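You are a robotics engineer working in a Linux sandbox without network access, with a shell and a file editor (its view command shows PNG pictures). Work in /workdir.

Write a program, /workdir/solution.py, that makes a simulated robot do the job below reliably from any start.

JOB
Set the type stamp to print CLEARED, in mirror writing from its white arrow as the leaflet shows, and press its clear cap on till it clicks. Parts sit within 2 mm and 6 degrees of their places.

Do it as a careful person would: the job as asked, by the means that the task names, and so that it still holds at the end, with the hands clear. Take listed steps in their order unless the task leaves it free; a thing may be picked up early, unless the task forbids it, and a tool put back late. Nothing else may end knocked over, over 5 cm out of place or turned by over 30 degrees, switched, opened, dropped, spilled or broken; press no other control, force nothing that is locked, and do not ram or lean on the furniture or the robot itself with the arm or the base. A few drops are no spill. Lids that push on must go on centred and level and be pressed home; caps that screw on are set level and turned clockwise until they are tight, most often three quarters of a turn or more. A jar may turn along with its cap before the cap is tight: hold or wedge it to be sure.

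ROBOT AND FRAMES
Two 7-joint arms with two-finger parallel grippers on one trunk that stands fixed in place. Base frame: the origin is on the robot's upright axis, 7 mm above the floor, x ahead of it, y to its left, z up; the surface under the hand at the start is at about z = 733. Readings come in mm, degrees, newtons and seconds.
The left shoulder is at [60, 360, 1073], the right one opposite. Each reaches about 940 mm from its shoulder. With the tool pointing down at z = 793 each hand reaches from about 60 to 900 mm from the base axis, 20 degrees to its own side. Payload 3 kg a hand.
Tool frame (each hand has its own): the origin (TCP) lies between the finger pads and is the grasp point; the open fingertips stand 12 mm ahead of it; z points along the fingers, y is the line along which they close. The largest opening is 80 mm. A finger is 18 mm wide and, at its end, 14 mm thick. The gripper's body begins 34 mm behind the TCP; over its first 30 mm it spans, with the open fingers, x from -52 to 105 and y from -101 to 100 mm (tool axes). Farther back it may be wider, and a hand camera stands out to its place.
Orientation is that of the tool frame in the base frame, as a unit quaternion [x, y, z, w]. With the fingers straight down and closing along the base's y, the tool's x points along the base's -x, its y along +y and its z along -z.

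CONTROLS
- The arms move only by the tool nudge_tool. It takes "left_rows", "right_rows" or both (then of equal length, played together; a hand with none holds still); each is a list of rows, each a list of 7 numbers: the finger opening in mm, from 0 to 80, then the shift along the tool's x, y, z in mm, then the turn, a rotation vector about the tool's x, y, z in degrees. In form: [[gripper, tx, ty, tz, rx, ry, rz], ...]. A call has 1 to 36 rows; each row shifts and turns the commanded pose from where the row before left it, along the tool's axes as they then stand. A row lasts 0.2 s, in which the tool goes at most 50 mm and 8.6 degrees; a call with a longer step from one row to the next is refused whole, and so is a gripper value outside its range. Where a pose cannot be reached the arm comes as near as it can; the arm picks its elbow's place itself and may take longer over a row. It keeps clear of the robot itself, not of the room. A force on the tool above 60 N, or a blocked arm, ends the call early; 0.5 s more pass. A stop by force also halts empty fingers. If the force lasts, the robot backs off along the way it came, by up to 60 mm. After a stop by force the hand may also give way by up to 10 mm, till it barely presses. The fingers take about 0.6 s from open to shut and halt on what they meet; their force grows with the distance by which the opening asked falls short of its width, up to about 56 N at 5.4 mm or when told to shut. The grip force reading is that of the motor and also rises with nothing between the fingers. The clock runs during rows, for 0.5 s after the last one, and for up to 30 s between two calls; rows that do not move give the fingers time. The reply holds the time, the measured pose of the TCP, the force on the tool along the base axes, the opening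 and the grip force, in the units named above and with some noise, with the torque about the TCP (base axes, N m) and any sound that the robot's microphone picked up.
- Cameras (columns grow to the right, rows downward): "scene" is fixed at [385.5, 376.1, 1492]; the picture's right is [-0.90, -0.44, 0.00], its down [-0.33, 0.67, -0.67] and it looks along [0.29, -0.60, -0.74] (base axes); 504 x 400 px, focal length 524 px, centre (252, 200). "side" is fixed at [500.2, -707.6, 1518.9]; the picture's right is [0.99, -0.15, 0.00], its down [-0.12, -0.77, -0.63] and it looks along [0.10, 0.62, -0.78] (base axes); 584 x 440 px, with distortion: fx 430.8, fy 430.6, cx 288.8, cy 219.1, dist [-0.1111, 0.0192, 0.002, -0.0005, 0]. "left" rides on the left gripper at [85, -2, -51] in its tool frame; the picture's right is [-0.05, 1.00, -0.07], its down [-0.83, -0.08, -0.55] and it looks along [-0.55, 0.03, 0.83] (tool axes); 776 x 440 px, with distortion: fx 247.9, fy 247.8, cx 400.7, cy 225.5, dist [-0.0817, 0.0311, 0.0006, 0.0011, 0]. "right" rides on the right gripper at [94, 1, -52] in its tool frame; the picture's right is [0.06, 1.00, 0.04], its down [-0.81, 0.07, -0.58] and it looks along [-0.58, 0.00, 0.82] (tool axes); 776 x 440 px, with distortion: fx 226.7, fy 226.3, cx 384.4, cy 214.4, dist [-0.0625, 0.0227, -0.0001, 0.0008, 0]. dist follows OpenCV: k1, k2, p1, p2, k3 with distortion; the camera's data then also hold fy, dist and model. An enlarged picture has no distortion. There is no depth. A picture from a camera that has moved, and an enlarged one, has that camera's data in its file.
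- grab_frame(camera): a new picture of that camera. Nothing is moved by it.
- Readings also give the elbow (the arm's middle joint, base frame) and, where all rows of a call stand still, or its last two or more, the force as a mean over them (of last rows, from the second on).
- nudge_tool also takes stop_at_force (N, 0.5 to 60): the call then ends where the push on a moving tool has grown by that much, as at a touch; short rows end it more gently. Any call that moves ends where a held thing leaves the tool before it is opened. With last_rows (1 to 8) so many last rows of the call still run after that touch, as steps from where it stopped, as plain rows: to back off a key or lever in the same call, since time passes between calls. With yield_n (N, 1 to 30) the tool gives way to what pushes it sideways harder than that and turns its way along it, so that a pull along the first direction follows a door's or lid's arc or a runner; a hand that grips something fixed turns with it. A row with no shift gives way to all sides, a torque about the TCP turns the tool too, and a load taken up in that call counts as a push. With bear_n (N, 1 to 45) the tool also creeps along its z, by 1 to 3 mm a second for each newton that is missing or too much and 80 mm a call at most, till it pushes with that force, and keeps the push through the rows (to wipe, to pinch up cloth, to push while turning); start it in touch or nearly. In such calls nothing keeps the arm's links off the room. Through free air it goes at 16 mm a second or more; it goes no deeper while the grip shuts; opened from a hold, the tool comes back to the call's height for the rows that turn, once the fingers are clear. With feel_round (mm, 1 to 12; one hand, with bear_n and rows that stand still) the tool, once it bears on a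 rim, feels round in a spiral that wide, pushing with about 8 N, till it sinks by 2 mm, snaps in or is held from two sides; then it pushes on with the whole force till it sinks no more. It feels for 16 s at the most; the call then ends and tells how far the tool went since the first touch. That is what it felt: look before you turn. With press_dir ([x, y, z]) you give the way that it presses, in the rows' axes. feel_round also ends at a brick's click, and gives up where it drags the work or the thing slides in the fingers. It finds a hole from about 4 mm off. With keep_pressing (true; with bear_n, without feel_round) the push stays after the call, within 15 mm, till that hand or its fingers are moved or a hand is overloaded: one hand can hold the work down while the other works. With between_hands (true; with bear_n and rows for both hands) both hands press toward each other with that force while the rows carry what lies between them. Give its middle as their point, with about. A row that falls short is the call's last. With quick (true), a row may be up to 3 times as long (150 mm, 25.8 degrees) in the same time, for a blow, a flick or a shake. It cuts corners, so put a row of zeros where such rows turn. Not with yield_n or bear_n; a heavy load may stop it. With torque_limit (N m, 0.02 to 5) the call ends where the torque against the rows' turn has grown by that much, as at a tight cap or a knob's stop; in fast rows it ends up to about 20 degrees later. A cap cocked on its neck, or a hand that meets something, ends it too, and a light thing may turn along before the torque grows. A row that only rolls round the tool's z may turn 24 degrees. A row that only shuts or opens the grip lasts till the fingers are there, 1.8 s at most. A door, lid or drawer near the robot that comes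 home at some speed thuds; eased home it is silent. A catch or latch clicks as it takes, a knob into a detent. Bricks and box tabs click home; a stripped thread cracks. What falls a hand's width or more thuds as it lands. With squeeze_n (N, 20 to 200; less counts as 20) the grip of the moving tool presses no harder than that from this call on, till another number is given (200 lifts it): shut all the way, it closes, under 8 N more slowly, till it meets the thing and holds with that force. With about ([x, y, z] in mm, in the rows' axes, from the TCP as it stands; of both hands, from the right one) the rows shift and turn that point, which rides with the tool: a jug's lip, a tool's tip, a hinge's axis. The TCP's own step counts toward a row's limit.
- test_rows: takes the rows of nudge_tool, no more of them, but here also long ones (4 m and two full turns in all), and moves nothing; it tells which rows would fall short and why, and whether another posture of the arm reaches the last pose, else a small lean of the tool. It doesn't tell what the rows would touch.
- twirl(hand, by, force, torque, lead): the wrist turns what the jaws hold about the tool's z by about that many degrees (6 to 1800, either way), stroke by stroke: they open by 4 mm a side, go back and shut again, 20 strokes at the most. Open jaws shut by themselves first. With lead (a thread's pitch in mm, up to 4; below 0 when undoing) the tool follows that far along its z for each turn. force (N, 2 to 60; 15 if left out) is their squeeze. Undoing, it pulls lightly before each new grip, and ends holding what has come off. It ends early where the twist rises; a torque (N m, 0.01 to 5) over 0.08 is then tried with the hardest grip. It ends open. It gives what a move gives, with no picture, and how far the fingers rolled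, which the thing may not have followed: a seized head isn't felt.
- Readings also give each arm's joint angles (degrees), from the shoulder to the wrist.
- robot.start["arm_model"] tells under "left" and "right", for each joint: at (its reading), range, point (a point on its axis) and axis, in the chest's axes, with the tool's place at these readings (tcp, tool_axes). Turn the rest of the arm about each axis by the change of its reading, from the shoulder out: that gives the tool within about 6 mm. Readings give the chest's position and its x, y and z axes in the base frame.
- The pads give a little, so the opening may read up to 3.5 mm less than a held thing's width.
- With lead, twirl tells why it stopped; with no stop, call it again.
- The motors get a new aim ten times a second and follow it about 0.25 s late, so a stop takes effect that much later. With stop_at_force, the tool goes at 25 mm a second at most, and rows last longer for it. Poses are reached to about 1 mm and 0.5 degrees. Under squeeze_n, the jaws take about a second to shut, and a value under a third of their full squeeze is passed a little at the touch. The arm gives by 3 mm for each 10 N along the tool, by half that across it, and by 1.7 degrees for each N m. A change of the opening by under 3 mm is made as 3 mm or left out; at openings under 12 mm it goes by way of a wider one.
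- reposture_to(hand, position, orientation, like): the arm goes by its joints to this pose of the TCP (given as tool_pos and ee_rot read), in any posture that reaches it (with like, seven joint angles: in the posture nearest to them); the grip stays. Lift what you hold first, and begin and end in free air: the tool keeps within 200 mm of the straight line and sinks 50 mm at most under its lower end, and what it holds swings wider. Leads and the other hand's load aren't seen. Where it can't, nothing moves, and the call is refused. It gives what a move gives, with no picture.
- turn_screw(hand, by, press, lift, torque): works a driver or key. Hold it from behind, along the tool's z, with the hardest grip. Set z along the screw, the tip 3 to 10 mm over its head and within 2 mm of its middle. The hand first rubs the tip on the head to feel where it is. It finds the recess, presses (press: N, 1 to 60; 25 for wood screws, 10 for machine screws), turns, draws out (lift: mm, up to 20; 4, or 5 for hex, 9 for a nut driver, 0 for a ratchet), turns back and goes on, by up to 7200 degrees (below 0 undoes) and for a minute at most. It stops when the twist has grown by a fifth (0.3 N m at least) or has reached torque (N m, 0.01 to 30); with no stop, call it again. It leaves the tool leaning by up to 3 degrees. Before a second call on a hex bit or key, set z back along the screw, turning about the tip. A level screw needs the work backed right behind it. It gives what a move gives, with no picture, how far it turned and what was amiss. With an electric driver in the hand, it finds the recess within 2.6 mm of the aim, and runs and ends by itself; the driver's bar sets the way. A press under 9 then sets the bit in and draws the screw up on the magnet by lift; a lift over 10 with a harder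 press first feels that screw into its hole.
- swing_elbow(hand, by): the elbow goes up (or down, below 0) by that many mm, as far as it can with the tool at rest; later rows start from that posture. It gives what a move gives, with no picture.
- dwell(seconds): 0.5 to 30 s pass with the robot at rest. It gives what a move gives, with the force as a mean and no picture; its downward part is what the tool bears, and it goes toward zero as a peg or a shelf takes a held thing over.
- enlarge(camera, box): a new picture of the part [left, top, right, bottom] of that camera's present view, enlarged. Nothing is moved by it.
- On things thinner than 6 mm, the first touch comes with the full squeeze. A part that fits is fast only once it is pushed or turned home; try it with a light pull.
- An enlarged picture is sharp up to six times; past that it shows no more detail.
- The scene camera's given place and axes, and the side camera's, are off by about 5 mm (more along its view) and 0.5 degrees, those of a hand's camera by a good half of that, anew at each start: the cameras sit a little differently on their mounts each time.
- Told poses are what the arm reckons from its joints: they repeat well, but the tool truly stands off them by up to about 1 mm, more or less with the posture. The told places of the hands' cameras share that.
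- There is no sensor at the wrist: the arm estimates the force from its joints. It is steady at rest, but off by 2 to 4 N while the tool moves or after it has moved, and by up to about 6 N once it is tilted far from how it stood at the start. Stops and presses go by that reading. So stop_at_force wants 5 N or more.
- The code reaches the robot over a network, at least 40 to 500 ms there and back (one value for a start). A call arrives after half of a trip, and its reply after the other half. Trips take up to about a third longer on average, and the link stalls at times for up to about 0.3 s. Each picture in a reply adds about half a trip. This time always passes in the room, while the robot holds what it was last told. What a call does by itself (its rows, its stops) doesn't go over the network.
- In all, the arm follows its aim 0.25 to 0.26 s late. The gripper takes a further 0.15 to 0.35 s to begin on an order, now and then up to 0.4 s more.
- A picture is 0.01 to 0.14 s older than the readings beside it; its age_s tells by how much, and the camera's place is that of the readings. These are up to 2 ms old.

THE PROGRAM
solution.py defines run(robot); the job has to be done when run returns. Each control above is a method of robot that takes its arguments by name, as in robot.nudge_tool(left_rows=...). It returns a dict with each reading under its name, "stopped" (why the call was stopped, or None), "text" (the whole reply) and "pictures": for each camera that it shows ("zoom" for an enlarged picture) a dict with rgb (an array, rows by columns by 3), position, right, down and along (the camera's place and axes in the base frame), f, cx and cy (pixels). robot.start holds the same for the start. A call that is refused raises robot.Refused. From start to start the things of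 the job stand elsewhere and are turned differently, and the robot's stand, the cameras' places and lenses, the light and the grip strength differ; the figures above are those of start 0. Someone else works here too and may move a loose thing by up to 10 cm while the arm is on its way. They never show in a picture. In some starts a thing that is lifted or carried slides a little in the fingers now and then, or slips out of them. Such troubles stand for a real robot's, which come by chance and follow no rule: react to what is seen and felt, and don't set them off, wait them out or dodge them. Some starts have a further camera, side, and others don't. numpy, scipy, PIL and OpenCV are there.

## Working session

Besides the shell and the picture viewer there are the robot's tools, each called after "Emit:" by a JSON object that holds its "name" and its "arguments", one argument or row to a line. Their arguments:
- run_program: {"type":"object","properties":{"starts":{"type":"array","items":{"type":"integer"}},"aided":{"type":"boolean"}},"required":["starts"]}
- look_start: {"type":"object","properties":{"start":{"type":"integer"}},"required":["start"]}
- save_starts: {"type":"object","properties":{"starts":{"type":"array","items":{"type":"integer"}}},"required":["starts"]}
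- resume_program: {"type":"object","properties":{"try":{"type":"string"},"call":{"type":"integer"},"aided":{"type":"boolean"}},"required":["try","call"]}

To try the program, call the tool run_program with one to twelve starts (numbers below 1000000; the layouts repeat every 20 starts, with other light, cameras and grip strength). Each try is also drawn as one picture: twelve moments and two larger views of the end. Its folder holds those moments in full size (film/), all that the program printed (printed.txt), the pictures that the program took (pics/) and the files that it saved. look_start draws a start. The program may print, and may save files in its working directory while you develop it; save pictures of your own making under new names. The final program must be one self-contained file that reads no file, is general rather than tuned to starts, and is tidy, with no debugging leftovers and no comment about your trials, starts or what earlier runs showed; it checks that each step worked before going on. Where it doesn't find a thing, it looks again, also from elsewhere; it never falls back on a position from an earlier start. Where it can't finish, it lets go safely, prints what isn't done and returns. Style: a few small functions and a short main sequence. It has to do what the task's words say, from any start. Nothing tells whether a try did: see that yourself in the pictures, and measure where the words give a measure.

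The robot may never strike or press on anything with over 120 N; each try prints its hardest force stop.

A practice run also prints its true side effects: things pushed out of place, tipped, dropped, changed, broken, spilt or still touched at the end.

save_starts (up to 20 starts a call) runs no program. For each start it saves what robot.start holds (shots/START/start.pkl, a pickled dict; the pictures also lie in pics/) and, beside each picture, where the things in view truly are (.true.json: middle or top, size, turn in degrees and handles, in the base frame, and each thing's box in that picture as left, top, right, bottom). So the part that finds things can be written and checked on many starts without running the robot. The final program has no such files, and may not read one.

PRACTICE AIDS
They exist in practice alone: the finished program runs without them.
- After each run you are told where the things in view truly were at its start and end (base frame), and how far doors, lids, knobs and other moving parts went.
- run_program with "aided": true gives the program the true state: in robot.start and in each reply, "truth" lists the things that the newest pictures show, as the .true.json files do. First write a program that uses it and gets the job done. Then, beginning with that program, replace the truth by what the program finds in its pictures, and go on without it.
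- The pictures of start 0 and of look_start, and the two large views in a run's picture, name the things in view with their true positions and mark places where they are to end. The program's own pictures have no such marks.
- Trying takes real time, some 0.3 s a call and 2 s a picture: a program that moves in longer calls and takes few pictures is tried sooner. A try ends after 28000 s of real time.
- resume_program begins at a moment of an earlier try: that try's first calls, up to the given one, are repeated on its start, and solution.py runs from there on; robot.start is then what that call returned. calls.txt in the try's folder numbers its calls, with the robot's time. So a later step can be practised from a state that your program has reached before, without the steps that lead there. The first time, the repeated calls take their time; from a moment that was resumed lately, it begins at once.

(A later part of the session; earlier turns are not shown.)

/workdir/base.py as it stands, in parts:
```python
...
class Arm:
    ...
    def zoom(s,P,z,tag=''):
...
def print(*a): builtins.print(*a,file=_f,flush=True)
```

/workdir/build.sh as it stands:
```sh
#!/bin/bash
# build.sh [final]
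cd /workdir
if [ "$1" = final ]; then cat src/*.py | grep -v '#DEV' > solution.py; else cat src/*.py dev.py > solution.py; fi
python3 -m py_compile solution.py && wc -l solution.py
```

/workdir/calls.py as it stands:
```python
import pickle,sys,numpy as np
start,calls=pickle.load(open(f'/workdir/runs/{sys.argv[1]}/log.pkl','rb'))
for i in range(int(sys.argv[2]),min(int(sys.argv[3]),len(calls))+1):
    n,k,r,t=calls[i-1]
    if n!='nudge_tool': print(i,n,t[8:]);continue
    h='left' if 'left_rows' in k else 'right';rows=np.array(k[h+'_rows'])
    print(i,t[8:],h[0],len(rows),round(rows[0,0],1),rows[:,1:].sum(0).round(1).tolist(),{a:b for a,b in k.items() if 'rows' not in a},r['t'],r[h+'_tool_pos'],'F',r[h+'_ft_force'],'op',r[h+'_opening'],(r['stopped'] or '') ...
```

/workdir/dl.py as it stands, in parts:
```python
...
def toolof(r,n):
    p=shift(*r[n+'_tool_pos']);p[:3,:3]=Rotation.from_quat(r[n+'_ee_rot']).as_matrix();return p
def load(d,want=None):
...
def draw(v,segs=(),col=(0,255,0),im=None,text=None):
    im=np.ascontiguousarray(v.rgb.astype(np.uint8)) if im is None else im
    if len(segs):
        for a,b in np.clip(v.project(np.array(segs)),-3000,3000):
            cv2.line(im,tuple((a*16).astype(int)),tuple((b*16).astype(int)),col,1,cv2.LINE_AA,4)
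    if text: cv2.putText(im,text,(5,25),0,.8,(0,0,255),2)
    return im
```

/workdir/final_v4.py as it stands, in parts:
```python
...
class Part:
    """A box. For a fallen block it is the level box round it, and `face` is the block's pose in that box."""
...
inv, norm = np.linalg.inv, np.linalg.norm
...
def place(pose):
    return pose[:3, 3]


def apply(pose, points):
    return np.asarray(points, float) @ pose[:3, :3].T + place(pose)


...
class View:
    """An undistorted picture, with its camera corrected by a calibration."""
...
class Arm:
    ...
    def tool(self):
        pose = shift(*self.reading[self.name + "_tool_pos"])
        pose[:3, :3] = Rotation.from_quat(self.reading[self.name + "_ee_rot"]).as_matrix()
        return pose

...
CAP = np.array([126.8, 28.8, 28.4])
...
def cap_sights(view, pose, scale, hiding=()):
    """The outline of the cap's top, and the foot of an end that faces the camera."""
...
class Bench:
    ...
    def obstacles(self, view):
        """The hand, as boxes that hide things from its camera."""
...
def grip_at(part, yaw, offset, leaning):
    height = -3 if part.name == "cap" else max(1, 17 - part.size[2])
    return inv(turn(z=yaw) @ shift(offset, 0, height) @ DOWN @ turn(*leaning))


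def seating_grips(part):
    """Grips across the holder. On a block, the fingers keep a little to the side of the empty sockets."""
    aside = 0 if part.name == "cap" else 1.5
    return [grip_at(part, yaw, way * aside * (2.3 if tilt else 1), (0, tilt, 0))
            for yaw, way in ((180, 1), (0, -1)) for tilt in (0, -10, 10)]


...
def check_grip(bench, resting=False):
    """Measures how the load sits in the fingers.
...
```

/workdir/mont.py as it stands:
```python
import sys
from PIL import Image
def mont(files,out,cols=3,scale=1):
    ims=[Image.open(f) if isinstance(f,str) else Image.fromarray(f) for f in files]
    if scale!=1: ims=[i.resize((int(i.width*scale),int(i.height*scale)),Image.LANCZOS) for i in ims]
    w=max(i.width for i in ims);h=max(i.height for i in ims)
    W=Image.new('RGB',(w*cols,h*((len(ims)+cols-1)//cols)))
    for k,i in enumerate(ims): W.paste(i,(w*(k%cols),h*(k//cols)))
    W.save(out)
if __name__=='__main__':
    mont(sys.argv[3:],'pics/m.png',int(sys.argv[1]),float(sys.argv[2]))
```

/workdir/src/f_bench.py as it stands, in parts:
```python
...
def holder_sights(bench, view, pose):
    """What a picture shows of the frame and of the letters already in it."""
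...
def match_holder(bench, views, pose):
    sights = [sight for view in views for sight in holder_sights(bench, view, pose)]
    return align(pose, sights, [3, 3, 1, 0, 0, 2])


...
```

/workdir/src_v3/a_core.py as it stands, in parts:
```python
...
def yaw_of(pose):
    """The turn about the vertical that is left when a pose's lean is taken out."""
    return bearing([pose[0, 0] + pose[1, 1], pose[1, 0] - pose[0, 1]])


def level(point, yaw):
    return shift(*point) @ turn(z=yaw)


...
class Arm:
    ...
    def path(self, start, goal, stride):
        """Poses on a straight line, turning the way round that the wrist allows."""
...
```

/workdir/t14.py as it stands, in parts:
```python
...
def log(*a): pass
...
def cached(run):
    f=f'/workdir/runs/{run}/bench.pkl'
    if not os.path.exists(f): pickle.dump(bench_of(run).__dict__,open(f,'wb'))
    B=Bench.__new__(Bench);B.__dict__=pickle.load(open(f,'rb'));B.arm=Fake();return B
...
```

```bash
cd /workdir; head -c 1500 runs/025_start102/calls.txt; echo; ls runs/025_start102 runs/025_start102/pics | head -20; cat runs/025_start102/pics/003_zoom.json
```

```text
1 2.2 s nudge_tool
2 3.8 s nudge_tool
3 3.8 s enlarge
4 10.1 s nudge_tool
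5 10.2 s enlarge
6 12.8 s nudge_tool
7 12.8 s enlarge
8 15.2 s nudge_tool
9 15.3 s enlarge
10 18.3 s nudge_tool
11 18.4 s enlarge
12 21.4 s nudge_tool
13 21.4 s enlarge
14 24.3 s nudge_tool
15 24.3 s enlarge
16 28.8 s nudge_tool
17 31.8 s nudge_tool
18 31.9 s enlarge
19 38.3 s nudge_tool
20 38.4 s enlarge
21 41.1 s nudge_tool
22 41.2 s enlarge
23 43.6 s nudge_tool
24 43.7 s enlarge
25 46.7 s nudge_tool
26 46.8 s enlarge
27 49.9 s nudge_tool
28 49.9 s enlarge
29 52.7 s nudge_tool
30 52.8 s enlarge
31 56.3 s nudge_tool
32 56.4 s enlarge
33 56.5 s enlarge
34 56.6 s enlarge
35 56.7 s enlarge
36 59.0 s nudge_tool
37 59.1 s enlarge
38 59.2 s enlarge
39 59.3 s enlarge
40 59.4 s enlarge
41 61.9 s nudge_tool
42 62.0 s enlarge
43 65.5 s nudge_tool
44 71.3 s nudge_tool
45 71.3 s enlarge
46 75.7 s nudge_tool
47 78.9 s nudge_tool
48 78.9 s enlarge
49 79.0 s enlarge
50 79.1 s enlarge
51 79.2 s enlarge
52 82.2 s nudge_tool
53 87.3 s nudge_tool
54 87.4 s enlarge
55 90.6 s nudge_tool
56 92.0 s nudge_tool
57 92.0 s enlarge
58 93.1 s nudge_tool
59 93.9 s nudge_tool
60 96.8 s nudge_tool
61 98.0 s nudge_tool
62 98.1 s enlarge
63 103.5 s nudge_tool
64 105.1 s nudge_tool
65 106.7 s nudge_tool
66 108.8 s nudge_tool
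67 108.9 s enlarge
68 109.0 s enlarge
69 109.1 s enlarge
70 109.2 s enlarge
71 112.5 s nudge_tool
72 112.6 s enlarge
73 115.8 s nudge_tool
74 117.2 s nudge_tool
75 117.2 s enlarge
76 118.3 s nudge_tool
77 119.1 s nu
runs/025_start102:
calls.txt
film
film.png
pics
printed.txt
solution.py

runs/025_start102/pics:
000_left.json
000_left.png
000_right.json
000_right.png
000_scene.json
000_scene.png
000_side.json
000_side.png
003_zoom.json
003_zoom.png
006_zoom.json
{"position": [516.5, -122.7, 1108.6], "right": [0.0924, 0.9957, 0.0029], "down": [0.8669, -0.0819, 0.4918], "along": [0.49, -0.0429, -0.8707], "f": 259.3, "cx": 275.0, "cy": 301.1, "age_s": 0.045}
```

View /workdir/runs/025_start109/film.png

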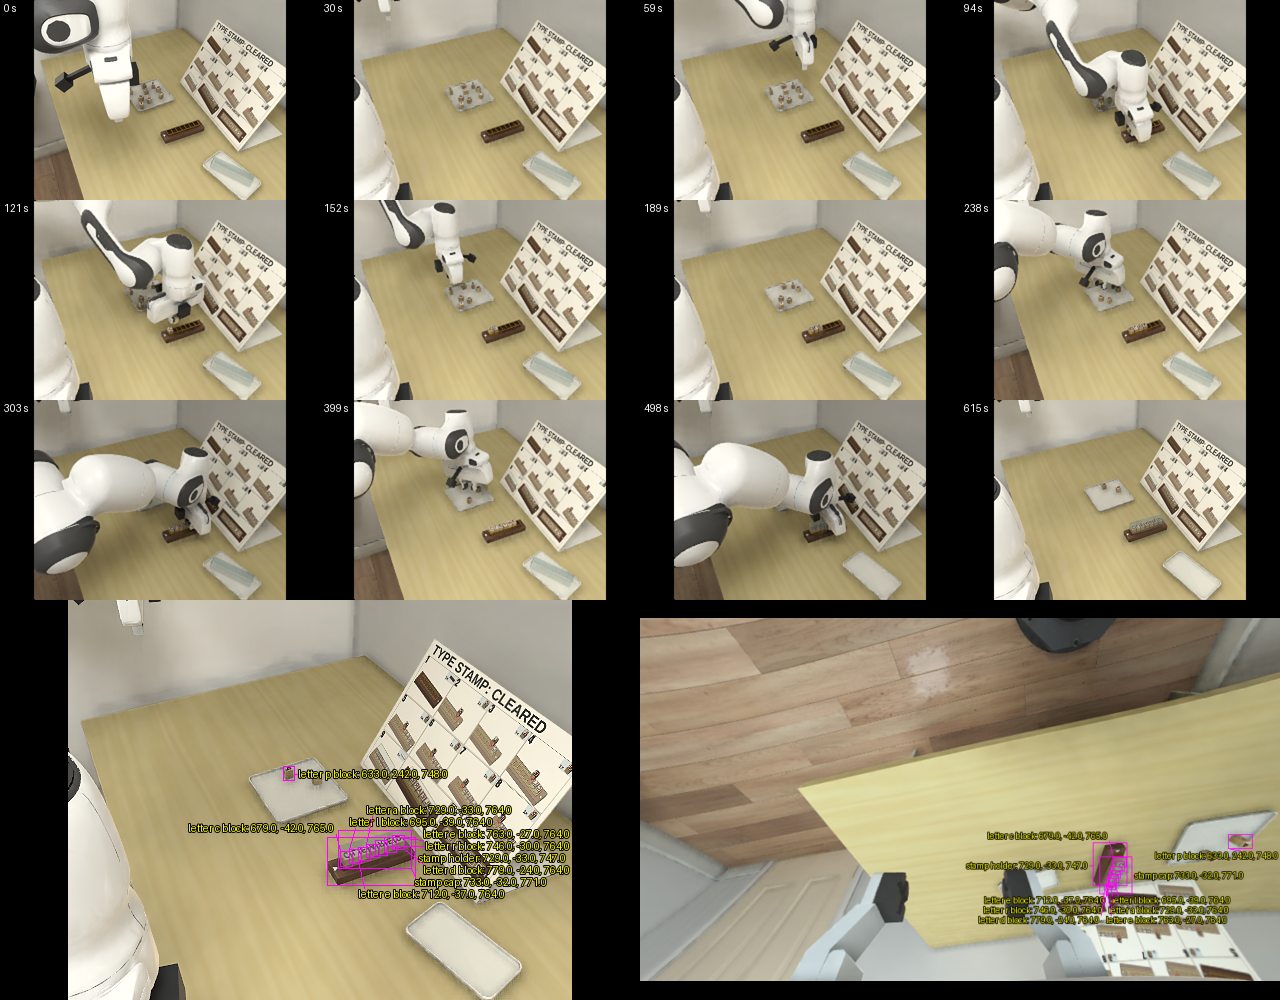

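```bash
cd /workdir && ./build.sh && python3 - <<'E'
import glob,os,numpy as np
from PIL import Image
from mont import mont
f=sorted(glob.glob('runs/025_start109/pics/*zoom.png'),key=lambda f:int(os.path.basename(f).split('_')[0]))
print([os.path.basename(x)[:3] for x in f[-24:]])
mont([np.array(Image.open(x).convert('RGB').resize((388,220))) for x in f[-22:-6]],'pics/m.png',4)
E
tail -75 runs/025_start109/calls.txt | awk '{printf "%s:%s ", $1, substr($4,1,1)}'
```

```text
1362 solution.py
['307', '309', '312', '314', '316', '319', '328', '331', '333', '336', '338', '340', '348', '349', '364', '365', '372', '373', '381', '382', '392', '393', '404', '405']
288:e 289:n 290:e 291:n 292:e 293:n 294:n 295:e 296:n 297:e 298:n 299:e 300:n 301:n 302:n 303:n 304:n 305:n 306:e 307:e 308:n 309:n 310:n 311:n 312:n 313:n 314:n 315:n 316:n 317:n 318:n 319:n 320:n 321:e 322:e 323:n 324:n 325:n 326:n 327:n 328:n 329:e 330:e 331:n 332:n 333:n 334:n 335:n 336:n 337:e 338:e 339:n 340:n 341:n 342:n 343:n 344:n 345:n 346:n 347:e 348:e 349:n 350:n 351:n 352:n 353:n 354:n 355:n 356:n 357:n 358:n 359:e 360:e 361:n 362:r 
```

View /workdir/pics/m.png

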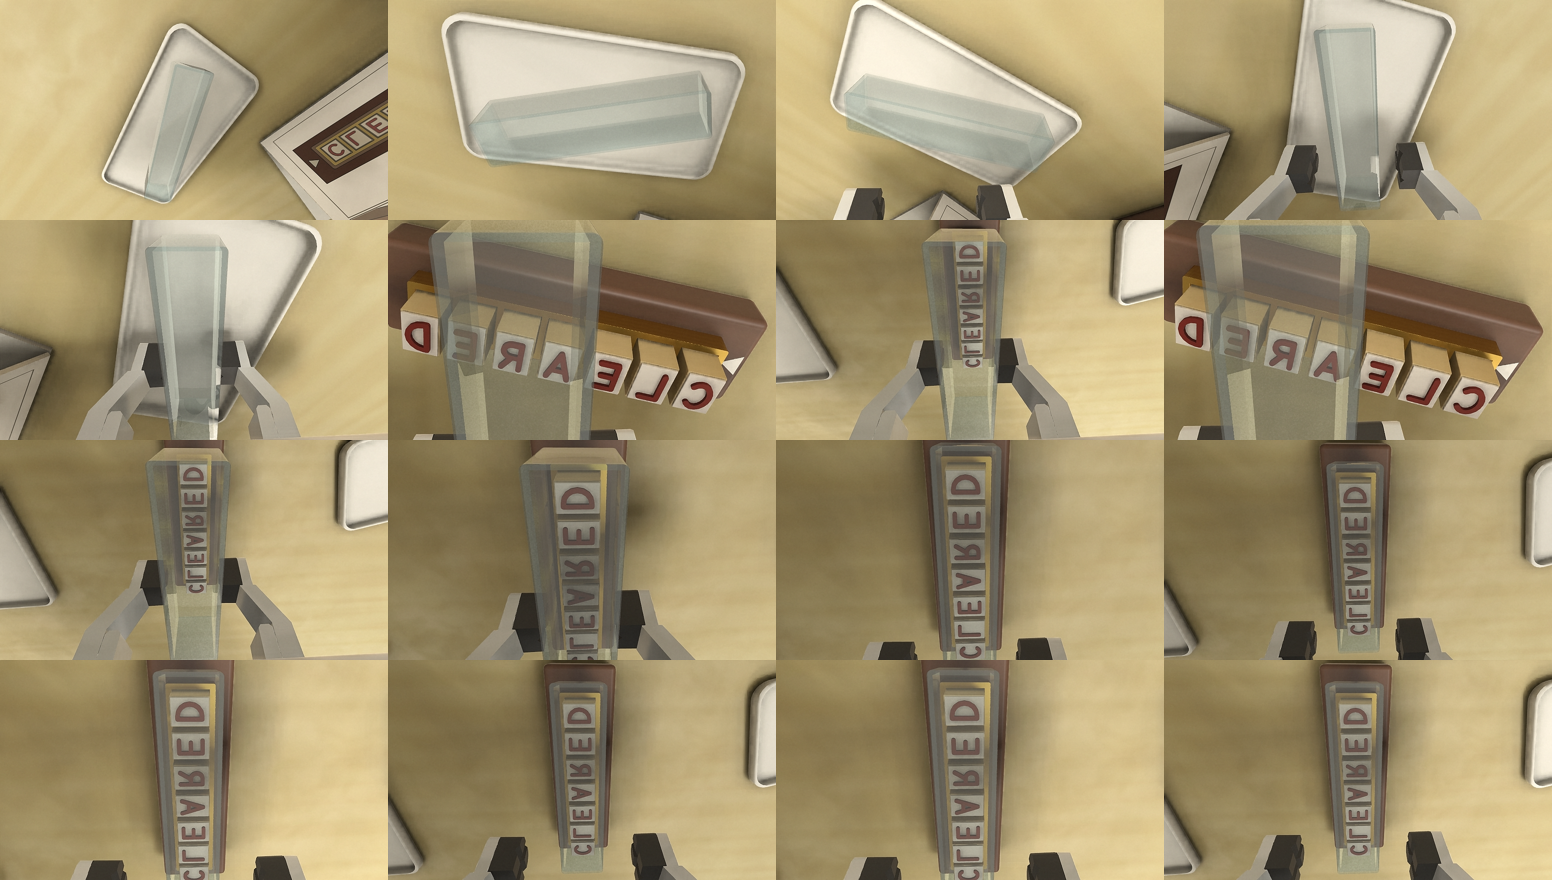

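Emit:
{"name": "run_program", "arguments": {
  "starts": [102,109],
  "aided": true
}}

```text
start 102: the program ran to its end; ended at 433 s after 301 calls; force stops 0; side effects: none; picture: runs/026_start102/film.png
truly, at the start (base frame, mm): stamp holder middle [717.0, -43.0, 755.0], turned 19.0 degrees; letter c block middle [632.0, 167.0, 756.0], turned 122.0 degrees; letter l block middle [712.0, 156.0, 756.0], turned -110.0 degrees; letter e block middle [716.0, 256.0, 756.0], turned 36.0 degrees; letter a block middle [625.0, 244.0, 756.0], turned -166.0 degrees; letter r block middle [676.0, 158.0, 756.0], turned -89.0 degrees; letter e block middle [614.0, 210.0, 756.0], turned 152.0 degrees; letter d block middle [651.0, 197.0, 756.0], turned -58.0 degrees; stamp cap middle [752.0, -234.0, 759.0], turned -99.0 degrees; letter p block middle [671.0, 234.0, 756.0], turned -86.0 degrees; type tray middle [672.0, 189.0, 746.0], turned -89.0 degrees; letter b block middle [718.0, 189.0, 756.0], turned -92.0 degrees; cap tray middle [755.0, -226.0, 746.0], turned -87.0 degrees; type stamp leaflet middle [940.0, 113.0, 873.0], turned -85.0 degrees
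truly, at the end (base frame, mm): stamp holder middle [719.0, -46.0, 755.0], turned 19.0 degrees; letter c block middle [766.0, -30.0, 771.0], turned 19.0 degrees; letter l block middle [750.0, -35.0, 771.0], turned 19.0 degrees; letter e block middle [735.0, -41.0, 771.0], turned 19.0 degrees; letter a block middle [720.0, -46.0, 771.0], turned 19.0 degrees; letter r block middle [704.0, -51.0, 771.0], turned 19.0 degrees; letter e block middle [689.0, -56.0, 771.0], turned 19.0 degrees; letter d block middle [673.0, -62.0, 771.0], turned 19.0 degrees; stamp cap middle [719.0, -46.0, 773.0], turned -161.0 degrees; letter p block middle [671.0, 234.0, 756.0], turned -86.0 degrees
fD

start 109: the program ran to its end; ended at 689 s after 419 calls; force stops 0; side effects: none; picture: runs/026_start109/film.png
truly, at the start (base frame, mm): stamp holder middle [717.0, -36.0, 747.0], turned -170.0 degrees; letter c block middle [635.0, 206.0, 748.0], turned -81.0 degrees; letter l block middle [688.0, 166.0, 748.0], turned 135.0 degrees; letter e block middle [574.0, 220.0, 748.0], turned -172.0 degrees; letter a block middle [601.0, 128.0, 748.0], turned -174.0 degrees; letter r block middle [606.0, 167.0, 748.0], turned 55.0 degrees; letter e block middle [672.0, 239.0, 748.0], turned 169.0 degrees; letter d block middle [637.0, 149.0, 748.0], turned 125.0 degrees; stamp cap middle [809.0, -237.0, 750.0], turned -46.0 degrees; letter p block middle [633.0, 242.0, 748.0], turned -73.0 degrees; type tray middle [644.0, 198.0, 737.0], turned -76.0 degrees; letter b block middle [688.0, 209.0, 748.0], turned -79.0 degrees
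truly, at the end (base frame, mm): stamp holder middle [720.0, -36.0, 747.0], turned -171.0 degrees; letter c block middle [670.0, -44.0, 764.0], turned -171.0 degrees; letter l block middle [687.0, -41.0, 764.0], turned -171.0 degrees; letter e block middle [704.0, -38.0, 764.0], turned -171.0 degrees; letter a block middle [721.0, -36.0, 764.0], turned -171.0 degrees; letter r block middle [737.0, -33.0, 764.0], turned -171.0 degrees; letter e block middle [754.0, -30.0, 764.0], turned -171.0 degrees; letter d block middle [771.0, -27.0, 764.0], turned -171.0 degrees; stamp cap middle [720.0, -36.0, 767.0], turned 9.0 degrees; letter p block middle [633.0, 242.0, 748.0], turned -73.0 degrees
fE; relay R; fR; relay E; set_letter 6: the hand was stopped on its way @262; relay D; set_letter 6: it is no longer where it was seen @280; fetch D; stand D
```

```bash
cd /workdir && for r in runs/021_* runs/026_*; do echo -n "${r#runs/} "; sed -n '/direct cap/,$p' $r/out.txt | grep -E "grip|lowered|felt|seated|direct" | sed -E 's/ +/ /g; s/\[ /[/g; s/ \]/]/g' | awk '/direct/{printf "lean%s ",$6} /grip/{printf "g%s d%s %s p%s T%s %s | ",$2,$4,$6,$8,$11,$13} /lowered/{printf "LOW %s %s | ",$3,$5} /felt/{printf "felt %s %s | ",$2,$4} /seated/{printf "S %s %s ",$3,$6}'; echo; done | tr -d '[]' | cut -c1-330
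cat > solution.py <<'E'
def run(robot):
    s=robot.start
    r=robot.grab_frame(camera='scene')
    for h in ('left','right'): print(h,[s.get(h+k) for k in ('_tool_pos','_ee_rot','_ft_force','_opening')])
    print(s.get('stopped'),s.get('heard'))
    for c in ('scene','left','right'):
        for t in robot.grab_frame(camera=c)['truth']:
            if t['name'] in('stamp cap','stamp holder','letter c block'): print(c,t['name'],t['centre'],t['yaw'],t['tilt'],t['foot_top_z'])
E
```

```text
021_start60 lean0 g1 d-0.14 -0.22 p-0.36 T-1. 0.1 | g0 d0.59 -0.48 p-1.02 T2.3 -0.2 | LOW -0.17 2.72 | S 0.93 1.74 S 0.87 -0.09 
021_start62 lean0 g1 d-0.58 -0.33 p-1.14 T0.1 1.5 | g0 d0.51 -1.18 p-0.34 T-0.5 1.6 | LOW 0.25 0.37 | S 0.91 1.67 S 0.93 0.3 
021_start64 lean0 g1 d-0.01 -0.06 p-0.78 T0.1 2.3 | g0 d0.52 -2.66 p-0.84 T-0.5 -0.1 | LOW 0.26 3.15 | S 1.00 1.17 S 0.94 0.07 
021_start66 lean0 g1 d-0.09 -0.06 p-0.87 T-1.1 2.9 | g0 d0.68 -1.81 p0.93 T0.8 1.6 | LOW 0.1 0.45 | S 0.98 1.05 S 0.81 0.77 
021_start67 lean0 g1 d-0.09 -0.45 p-0.94 T0.6 2. | g0 d0.28 -1.15 p-0.5 T-0.7 1.5 | LOW 0.22 2.22 | S 1.00 1.53 S 1.00 0.38 
021_start68 lean0 g1 d0.2 -0.07 p0.15 T-1.9 1.7 | g0 d2.2 0.79 p0.33 T-0.4 2.5 | LOW -0.86 0.26 | S 0.85 2.08 S 0.81 1.08 
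021_start69 lean10 g1 d-0.06 -0.24 p0.72 T-0.1 0.5 | g0 d0.1 0.18 p0.54 T0. 2.1 | LOW -0.36 -0.13 | S 0.91 1.18 S 0.89 0.36 
021_start70 lean0 g1 d-0.13 -0.25 p-0.21 T0.3 0.3 | g0 d0.11 -0.97 p-0.19 T0. 1.2 | LOW 0.21 1.84 | S 1.00 0.96 S 1.00 -0.09 
021_start71 lean0 g1 d-0.22 0.04 p0.95 T-0.1 1.4 | g0 d1.59 0.75 p0.94 T1.5 -6.8 | g0 d3.72 0.14 p0.94 T3.6 -7.4 | g0 d-6.41 2.37 p-1.93 T-6.9 -5.1 | g0 d1.1 7.53 p-2.04 T0.7 -0.1 | LOW -0.03 3.77 | felt -1.27 2.16 | S 0.72 1.95 S 0.78 -0.12 
021_start73 lean0 g1 d-0.05 -0.09 p-0.06 T0.8 -0.3 | g0 d-0.19 0.07 p0.16 T0.8 0.6 | LOW -0.21 1.37 | S 1.00 1.06 S 1.00 0.05 
021_start76 lean10 g1 d-0.07 -0.26 p-0.36 T-3.1 0.6 | g0 d0.01 0.62 p-5. T-1. 5.3 | LOW -0.23 9.16 | felt -0.71 7.27 | g0 d-0.91 0.7 p-4.54 T-2.7 5.1 | LOW -0.13 8.9 | felt -0.63 6.1 | g0 d1.26 0.05 p-3.53 T-1.8 4.2 | LOW 2.34 0.65 | S 0.89 1.26 S 0.81 1.03 
021_start77 lean0 g1 d0.23 -0.28 p-0.05 T-0.2 0.2 | g0 d-0.08 0.28 p0.61 T-0.1 1.1 | LOW 0.65 0.67 | S 0.93 1.49 S 0.94 0.29 
026_start102 lean0 g1 d-0.13 -0.12 p0.45 T-0. -0.2 | g0 d0.09 1.72 p-0.3 T0.1 0.7 | LOW 0.25 1.34 | S 0.96 0.85 S 0.94 -0.16 
026_start109 lean10 g1 d-0.15 -0.18 p0.23 T-0.9 1.8 | g0 d0.1 0.05 p0.23 T-0.8 1.7 | LOW -0.48 0.42 | S 1.00 0.95 S 1.00 0.04 
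```

Emit:
{"name": "resume_program", "arguments": {
  "try": "025_start109",
  "call": 298,
  "aided": true
}}

```text
start 109: the program ran to its end; ended at 490 s after 4 calls; force stops 0; side effects: stamp cap is still touched; picture: runs/027_start109/film.png
truly, at the start (base frame, mm): stamp holder middle [717.0, -36.0, 747.0], turned -170.0 degrees; letter c block middle [635.0, 206.0, 748.0], turned -81.0 degrees; letter l block middle [688.0, 166.0, 748.0], turned 135.0 degrees; letter e block middle [574.0, 220.0, 748.0], turned -172.0 degrees; letter a block middle [601.0, 128.0, 748.0], turned -174.0 degrees; letter r block middle [606.0, 167.0, 748.0], turned 55.0 degrees; letter e block middle [672.0, 239.0, 748.0], turned 169.0 degrees; letter d block middle [637.0, 149.0, 748.0], turned 125.0 degrees; stamp cap middle [809.0, -237.0, 750.0], turned -46.0 degrees; letter p block middle [633.0, 242.0, 748.0], turned -73.0 degrees; type tray middle [644.0, 198.0, 737.0], turned -76.0 degrees; letter b block middle [688.0, 209.0, 748.0], turned -79.0 degrees
truly, at the end (base frame, mm): stamp holder middle [725.0, -36.0, 747.0], turned -170.0 degrees; letter c block middle [675.0, -45.0, 764.0], turned -170.0 degrees; letter l block middle [692.0, -42.0, 764.0], turned -170.0 degrees; letter e block middle [708.0, -39.0, 764.0], turned -170.0 degrees; letter a block middle [725.0, -36.0, 764.0], turned -170.0 degrees; letter r block middle [742.0, -32.0, 764.0], turned -170.0 degrees; letter e block middle [759.0, -29.0, 764.0], turned -170.0 degrees; letter d block middle [776.0, -26.0, 764.0], turned -170.0 degrees; stamp cap middle [732.0, -35.0, 788.0], turned 10.0 degrees; type stamp leaflet middle [927.0, 61.0, 865.0],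 turned -80.0 degrees; cap tray middle [809.0, -237.0, 737.0], turned -63.0 degrees; letter b block middle [688.0, 209.0, 748.0], turned -79.0 degrees; type tray middle [644.0, 198.0, 737.0], turned -76.0 degrees; letter p block middle [633.0, 242.0, 748.0], turned -73.0 degrees
left [[381.5, 431.1, 1019.2], [0.002, 1.0, -0.001, -0.001], [0.3, -0.2, 1.1], 24.3]
right [[729.4, -35.4, 795.4], [0.993, 0.091, 0.078, -0.007], [-1.0, -0.6, 4.3], 29.3]
None None
scene stamp holder [725.0, -36.0, 747.0] -170.0 0 [732.0, 761.0]
scene letter c block [675.0, -45.0, 764.0] -170.0 0 [752.0, 777.0]
scene stamp cap [732.0, -35.0, 788.0] 10.0 2 [771.0, 804.0]
left stamp holder [725.0, -36.0, 747.0] -170.0 0 [732.0, 761.0]
left letter c block [675.0, -45.0, 764.0] -170.0 0 [752.0, 777.0]
left stamp cap [732.0, -35.0, 788.0] 10.0 2 [771.0, 804.0]
right stamp holder [725.0, -36.0, 747.0] -170.0 0 [732.0, 761.0]
right letter c block [675.0, -45.0, 764.0] -170.0 0 [752.0, 777.0]
right stamp cap [732.0, -35.0, 788.0] 10.0 2 [771.0, 804.0]
```

```bash
cd /workdir && cp final_v4.py solution.py; cat > t27.py <<'E'
from t14 import *
import dl
def raw(run,ref,n,arm):
    start,_=pickle.load(open(f'/workdir/runs/{ref}/log.pkl','rb'))
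    L=View(start['pictures'][arm],toolof(start,arm),np.zeros(6))
    p=json.load(open(f'/workdir/runs/{run}/pics/{n:03d}_zoom.json'));p['rgb']=np.array(Image.open(f'/workdir/runs/{run}/pics/{n:03d}_zoom.png').convert('RGB'))
    v=View(p,None,cached(ref).corr[arm]);v.tool=v.told@inv(L.told)@L.tool;v.n=n;return v
if __name__=='__main__':
    B=cached('026_start109');B.filled=7;B.arm.opening=29.3;cap=B.load=Part('cap',np.eye(4),CAP*B.scale)
    B.grip=grip_at(cap,0,0,(0,10,0));ims=[]
    V={n:raw('025_start109','026_start109',n,'right') for n in (319,328,331,333,336,338,340,348,349)}
    for n,v in V.items(): print(n,place(v.tool),v.tool[:3,2],v.tool[:3,0])
    dl.log=print;dl.verr=lambda *a:''
    g=[g for g in seating_grips(cap) if (V[328].tool@g)[2,2]>0.999 and g[0,0]>0][0];B.grip=g
    for n,rest in ((328,True),(333,False),(338,False),(340,False)):
        v=V[n];B.arm.tool=v.tool;B.arm.look=lambda *a:v
        try: check_grip(B,rest)
        except Setback: print('fail')
        print('  ->',place(B.grip),place(v.tool@B.grip))
        p=v.tool@B.grip;ims.append(draw(v,apply(p,cap_sights(v,p,B.scale,B.obstacles(v))[0][2]),text=str(n)))
    mont(ims,'pics/m.png',2)
E
python3 t27.py
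```

```text
319 [ 804.83 -236.43  785.5 ] [ 0.16 -0.15 -0.97] [ 0.63 -0.74  0.22]
328 [ 807.63 -234.97  757.7 ] [ 0.14 -0.12 -0.98] [ 0.66 -0.73  0.18]
331 [728.56 -34.06 821.83] [ 0.15  0.03 -0.99] [ 0.34 -0.94  0.02]
333 [728.46 -33.96 821.6 ] [ 0.15  0.03 -0.99] [0.97 0.17 0.15]
336 [728.99 -34.88 819.99] [ 0.19  0.04 -0.98] [ 0.35 -0.94  0.04]
338 [728.94 -34.06 820.03] [ 0.19  0.04 -0.98] [0.96 0.18 0.19]
340 [729.35 -35.13 795.24] [ 0.15  0.03 -0.99] [0.97 0.18 0.16]
348 [730.04 -34.89 839.12] [ 0.15  0.03 -0.99] [0.97 0.18 0.16]
349 [730.04 -34.88 839.03] [ 0.15  0.03 -0.99] [0.97 0.18 0.16]
   grip 1 0.61 [1.35 0.38 0.13] [ 0.06 -0.27 -0.32] true 
  -> [ 1.87  0.38 -2.82] [ 808.19 -236.25  760.81]
   grip 0 1.00 [ 0.95 -0.55 -2.45] [-0.08 -0.22  0.49] true 
  -> [ 2.82 -0.17 -5.28] [730.39 -33.45 827.25]
   grip 0 1.00 [ 0.08 -0.06 -0.19] [-0.01 -0.15  0.05] true 
  -> [ 2.91 -0.22 -5.47] [730.66 -33.56 825.97]
   grip 0 1.00 [ 0.11 -0.02 -0.31] [-0.01 -0.02  0.03] true 
  -> [ 3.01 -0.25 -5.78] [731.36 -34.53 801.42]
```

View /workdir/pics/m.png

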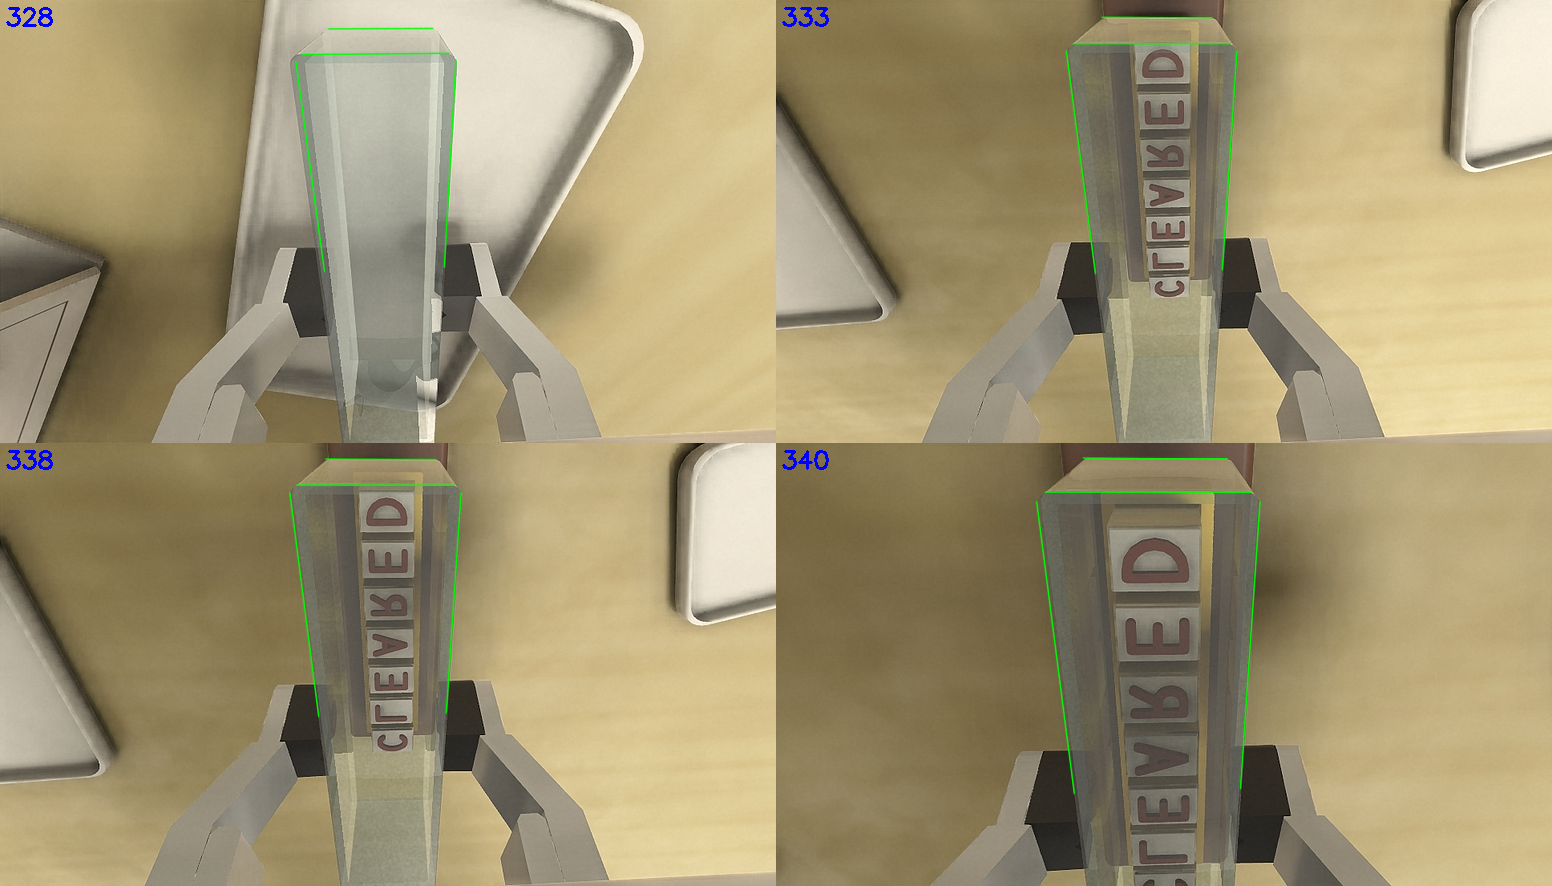

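```bash
cd /workdir && cat > t28.py <<'E'
from t27 import *
B=cached('026_start109');B.filled=7;B.arm.opening=29.3;cap=B.load=Part('cap',np.eye(4),CAP*B.scale)
ns=[int(os.path.basename(f)[:3]) for f in sorted(glob.glob('runs/025_start109/pics/*zoom.png'))]
V={n:raw('025_start109','026_start109',n,'right') for n in ns if n>295}
ims=[]
for n in [n for n in V if n<308]+[331,333,336,338,340,348,364,372]:
    v=V[n];out=[]
    for x in (720,725,730):
        p,s=match_holder(B,[v],level([x,-36+(x-725)*.17,761],-170));out.append('%s %.1f %.2f'%(place(p).round(1),yaw_of(p),s))
    print(n,place(v.tool).round(),' | '.join(out))
    if n in (331,340): ims.append(draw(v,np.concatenate([apply(p,e) for _,_,e in holder_sights(B,v,p)]),text=str(n)))
mont(ims,'pics/m.png',2)
E
python3 t28.py
```

```text
297 [778. -25. 796.] [721.5 -35.9 760.7] -169.8 0.49 | [721.5 -35.9 760.8] -169.8 0.52 | [729.4 -34.5 760.8] -169.8 0.28
306 [778. -25. 833.] [719.7 -36.2 760.7] -169.7 0.59 | [723.5 -35.5 760.3] -169.7 0.98 | [729.8 -34.3 760.3] -169.7 0.38
307 [778. -25. 833.] [719.5 -36.2 760.5] -169.7 0.60 | [723.8 -35.4 760.9] -169.7 0.97 | [729.2 -34.4 760.3] -169.7 0.39
331 [729. -34. 822.] [719.9 -36.1 760.8] -169.8 0.34 | [724.7 -34.9 760.7] -169.5 0.95 | [730.6 -34.6 761.4] -169.8 0.29
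333 [728. -34. 822.] [718.2 -36.7 759.9] -169.8 0.42 | [724.1 -35.6 760.6] -169.7 0.93 | [729.9 -34.6 760.5] -169.8 0.32
336 [729. -35. 820.] [720.  -36.  760.6] -169.8 0.32 | [724.7 -34.9 760.6] -169.5 0.90 | [728.6 -34.8 761.1] -169.8 0.31
338 [729. -34. 820.] [718.3 -36.4 760. ] -169.7 0.45 | [724.2 -35.3 760.5] -169.7 0.94 | [730.4 -34.2 760.5] -169.7 0.31
340 [729. -35. 795.] [720.6 -36.2 760.5] -169.7 0.42 | [724.4 -35.5 760.5] -169.7 0.89 | [731.  -34.3 760.5] -169.7 0.33
348 [730. -35. 839.] [721.2 -35.9 759.7] -169.7 0.46 | [727.1 -34.9 760.3] -169.7 0.97 | [727.1 -34.9 760.3] -169.7 0.96
364 [728. -35. 832.] [721.  -35.9 759.8] -169.7 0.45 | [727.  -34.8 760.4] -169.7 0.93 | [727.  -34.8 760.4] -169.7 0.93
372 [728. -34. 829.] [721.3 -35.  759.5] -169.7 0.47 | [727.4 -33.9 760.3] -169.7 0.93 | [727.4 -33.9 760.3] -169.7 0.93
```

```bash
cd /workdir; python3 - <<'E'
import glob,os,numpy as np,cv2
from PIL import Image
from mont import mont
f=sorted(glob.glob('runs/025_start102/pics/*zoom.png'),key=lambda f:int(os.path.basename(f).split('_')[0]))
calls=[int(l.split()[0]) for l in open('runs/025_start102/calls.txt') if 'enlarge' in l]
ims=[]
for c,x in zip(calls,f):
    if c>40:
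        im=np.array(Image.open(x).convert('RGB').resize((258,146)));cv2.putText(im,f'{c}',(3,18),0,.6,(0,0,255),2);ims.append(im)
print(len(ims));mont(ims[:48],'pics/m.png',6)
E
```

```text
50
```

View /workdir/pics/m.png

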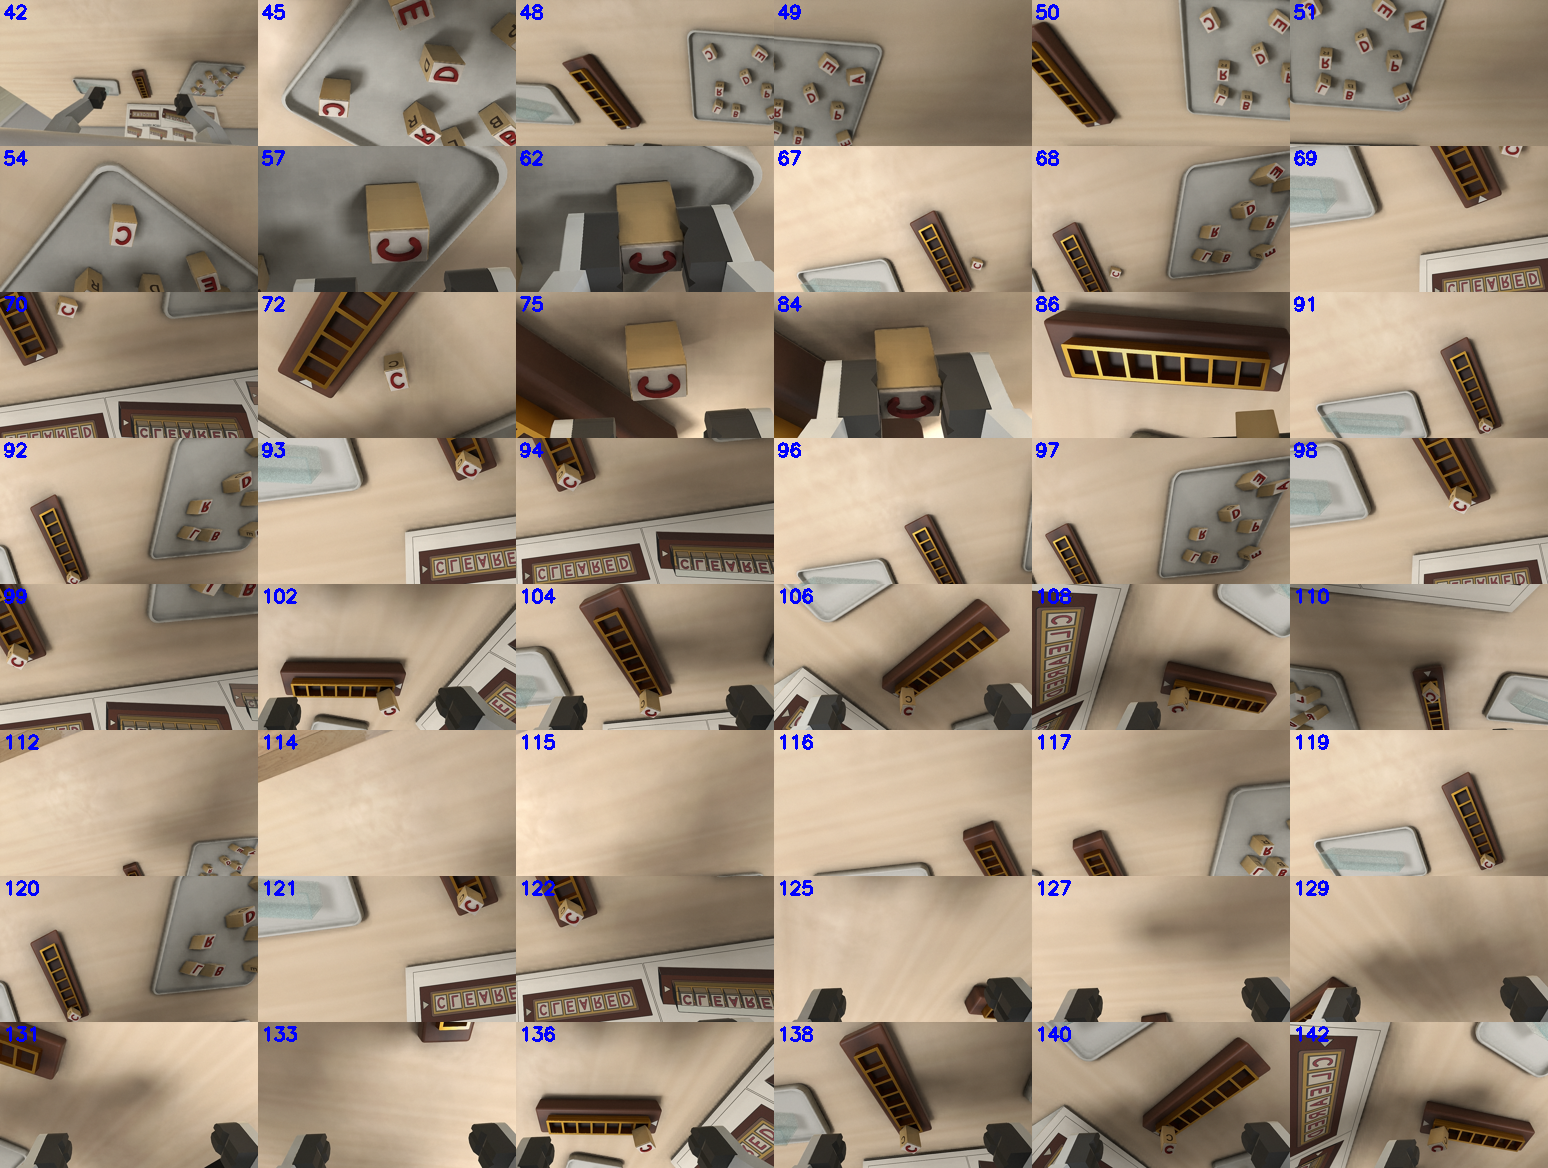

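```bash
cd /workdir && for r in runs/01[1567]_* runs/02[0-6]_*; do [ -f $r/out.txt ] && sed -E 's/[][]/ /g' $r/out.txt | awk -v r=${r#runs/} '/grip 0/{if($3>0.6 && ($6>1.8||$6<-1.8||$4>2||$4<-2)) s=s" z"$6"/x"$4} /held thing|STOP.*travel/{s=s" OUT"} END{if(s) print r,s}'; done; python3 calls.py 026_start109 255 263 "d block" | cut -c1-250
```

```text
011_start4  z1.83/x0.01 z2.13/x-0.
015_start26  z1.99/x0.01 z3.06/x-0.
015_start28  z2.73/x0.
015_start33  z3.11/x-0.01
015_start39  z2.61/x0. z-1.99/x1.08
016_start39  OUT
017_start45  z1.87/x-0.01
017_start55  z2.52/x0.01 z-0.71/x2.28
020_start0  z2.67/x-0.02 z2.25/x-0.01
020_start1  z2.29/x-0.
020_start6  OUT z2.31/x-0.01 z4.06/x0.28 z2.93/x-0.89
021_start62  z3.74/x0.12
021_start64  z-2.66/x0.52
021_start66  z-1.81/x0.68
021_start68  z0.79/x2.2
021_start71  z1.95/x0.01 z3.36/x-0. z7.53/x1.1
021_start76  OUT
022_start41  z2.82/x0.01
023_start49  OUT
024_start49  OUT
026_start102  z2.27/x0.03
026_start109  OUT
255 achieve>set_letter>bring>pick>line_up>play r 1 22.7 [0.0, 0.9, 1.0, -0.1, -0.1, -0.1] {} 406.8 [639.1, 145.4, 781.9] F [-0.1, 0.0, 1.2] op 24.3  [([637.0, 149.0, 748.0], 125.0, 0)]
256 achieve>set_letter>bring>pick>line_up>play r 1 22.7 [-0.5, 0.2, 0.9, -0.1, -0.1, -0.1] {} 407.7 [638.3, 145.8, 781.4] F [0.2, -1.6, -0.5] op 24.3  [([637.0, 149.0, 748.0], 125.0, 0)]
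257 achieve>set_letter>bring>pick>line_up>play r 1 22.7 [-0.0, -0.0, 1.0, 0.1, 0.1, -0.0] {} 408.5 [638.2, 145.9, 779.7] F [0.0, -1.2, 1.2] op 24.3  [([637.0, 149.0, 748.0], 125.0, 0)]
258 achieve>set_letter>bring>pick>line_up>play r 1 22.7 [0.0, -0.1, 1.0, 0.1, 0.1, -0.0] {} 409.4 [638.1, 145.7, 778.4] F [-0.1, -1.3, 1.9] op 24.3  [([637.0, 149.0, 748.0], 125.0, 0)]
259 achieve>set_letter>bring>pick>sink>go>play r 10 22.7 [-3.1, 0.1, 16.9, -0.0, 0.0, -0.0] {'stop_at_force': 7.0} 412.1 [638.8, 145.6, 761.6] F [-0.9, -1.0, 1.6] op 24.3  [([637.0, 149.0, 748.0], 125.0, 0)]
260 achieve>set_letter>bring>pick>set_jaws>play r 1 0.0 [-0.0, 0.0, 0.0, -0.0, 0.0, -0.0] {'squeeze_n': 40.0} 413.3 [638.8, 145.6, 761.6] F [-0.8, -1.1, 1.6] op 17.3  [([637.0, 149.0, 748.0], 122.0, 0)]
261 enlarge achieve>set_letter>bring>pick>check_grip>look
262 achieve>set_letter>bring>lower_into>travel_askew>travel>go>play r 16 0.0 [223.8, -39.8, -31.0, 8.1, -7.3, 15.3] {} 416.9 [752.7, -0.8, 821.1] F [-1.1, -0.9, -0.4] op 0.0 row 14 (right hand): the held thing left the tool; the commanded [([798.0, 7
263 achieve>recover>still_holding>play r 5 0.0 [0.0, 0.0, 0.0, -0.0, -0.0, 0.0] {} 418.6 [752.6, -0.8, 821.0] F [-0.9, -0.9, 0.2] op 0.0  [([798.0, 76.0, 739.0], -178.0, 90)]
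```

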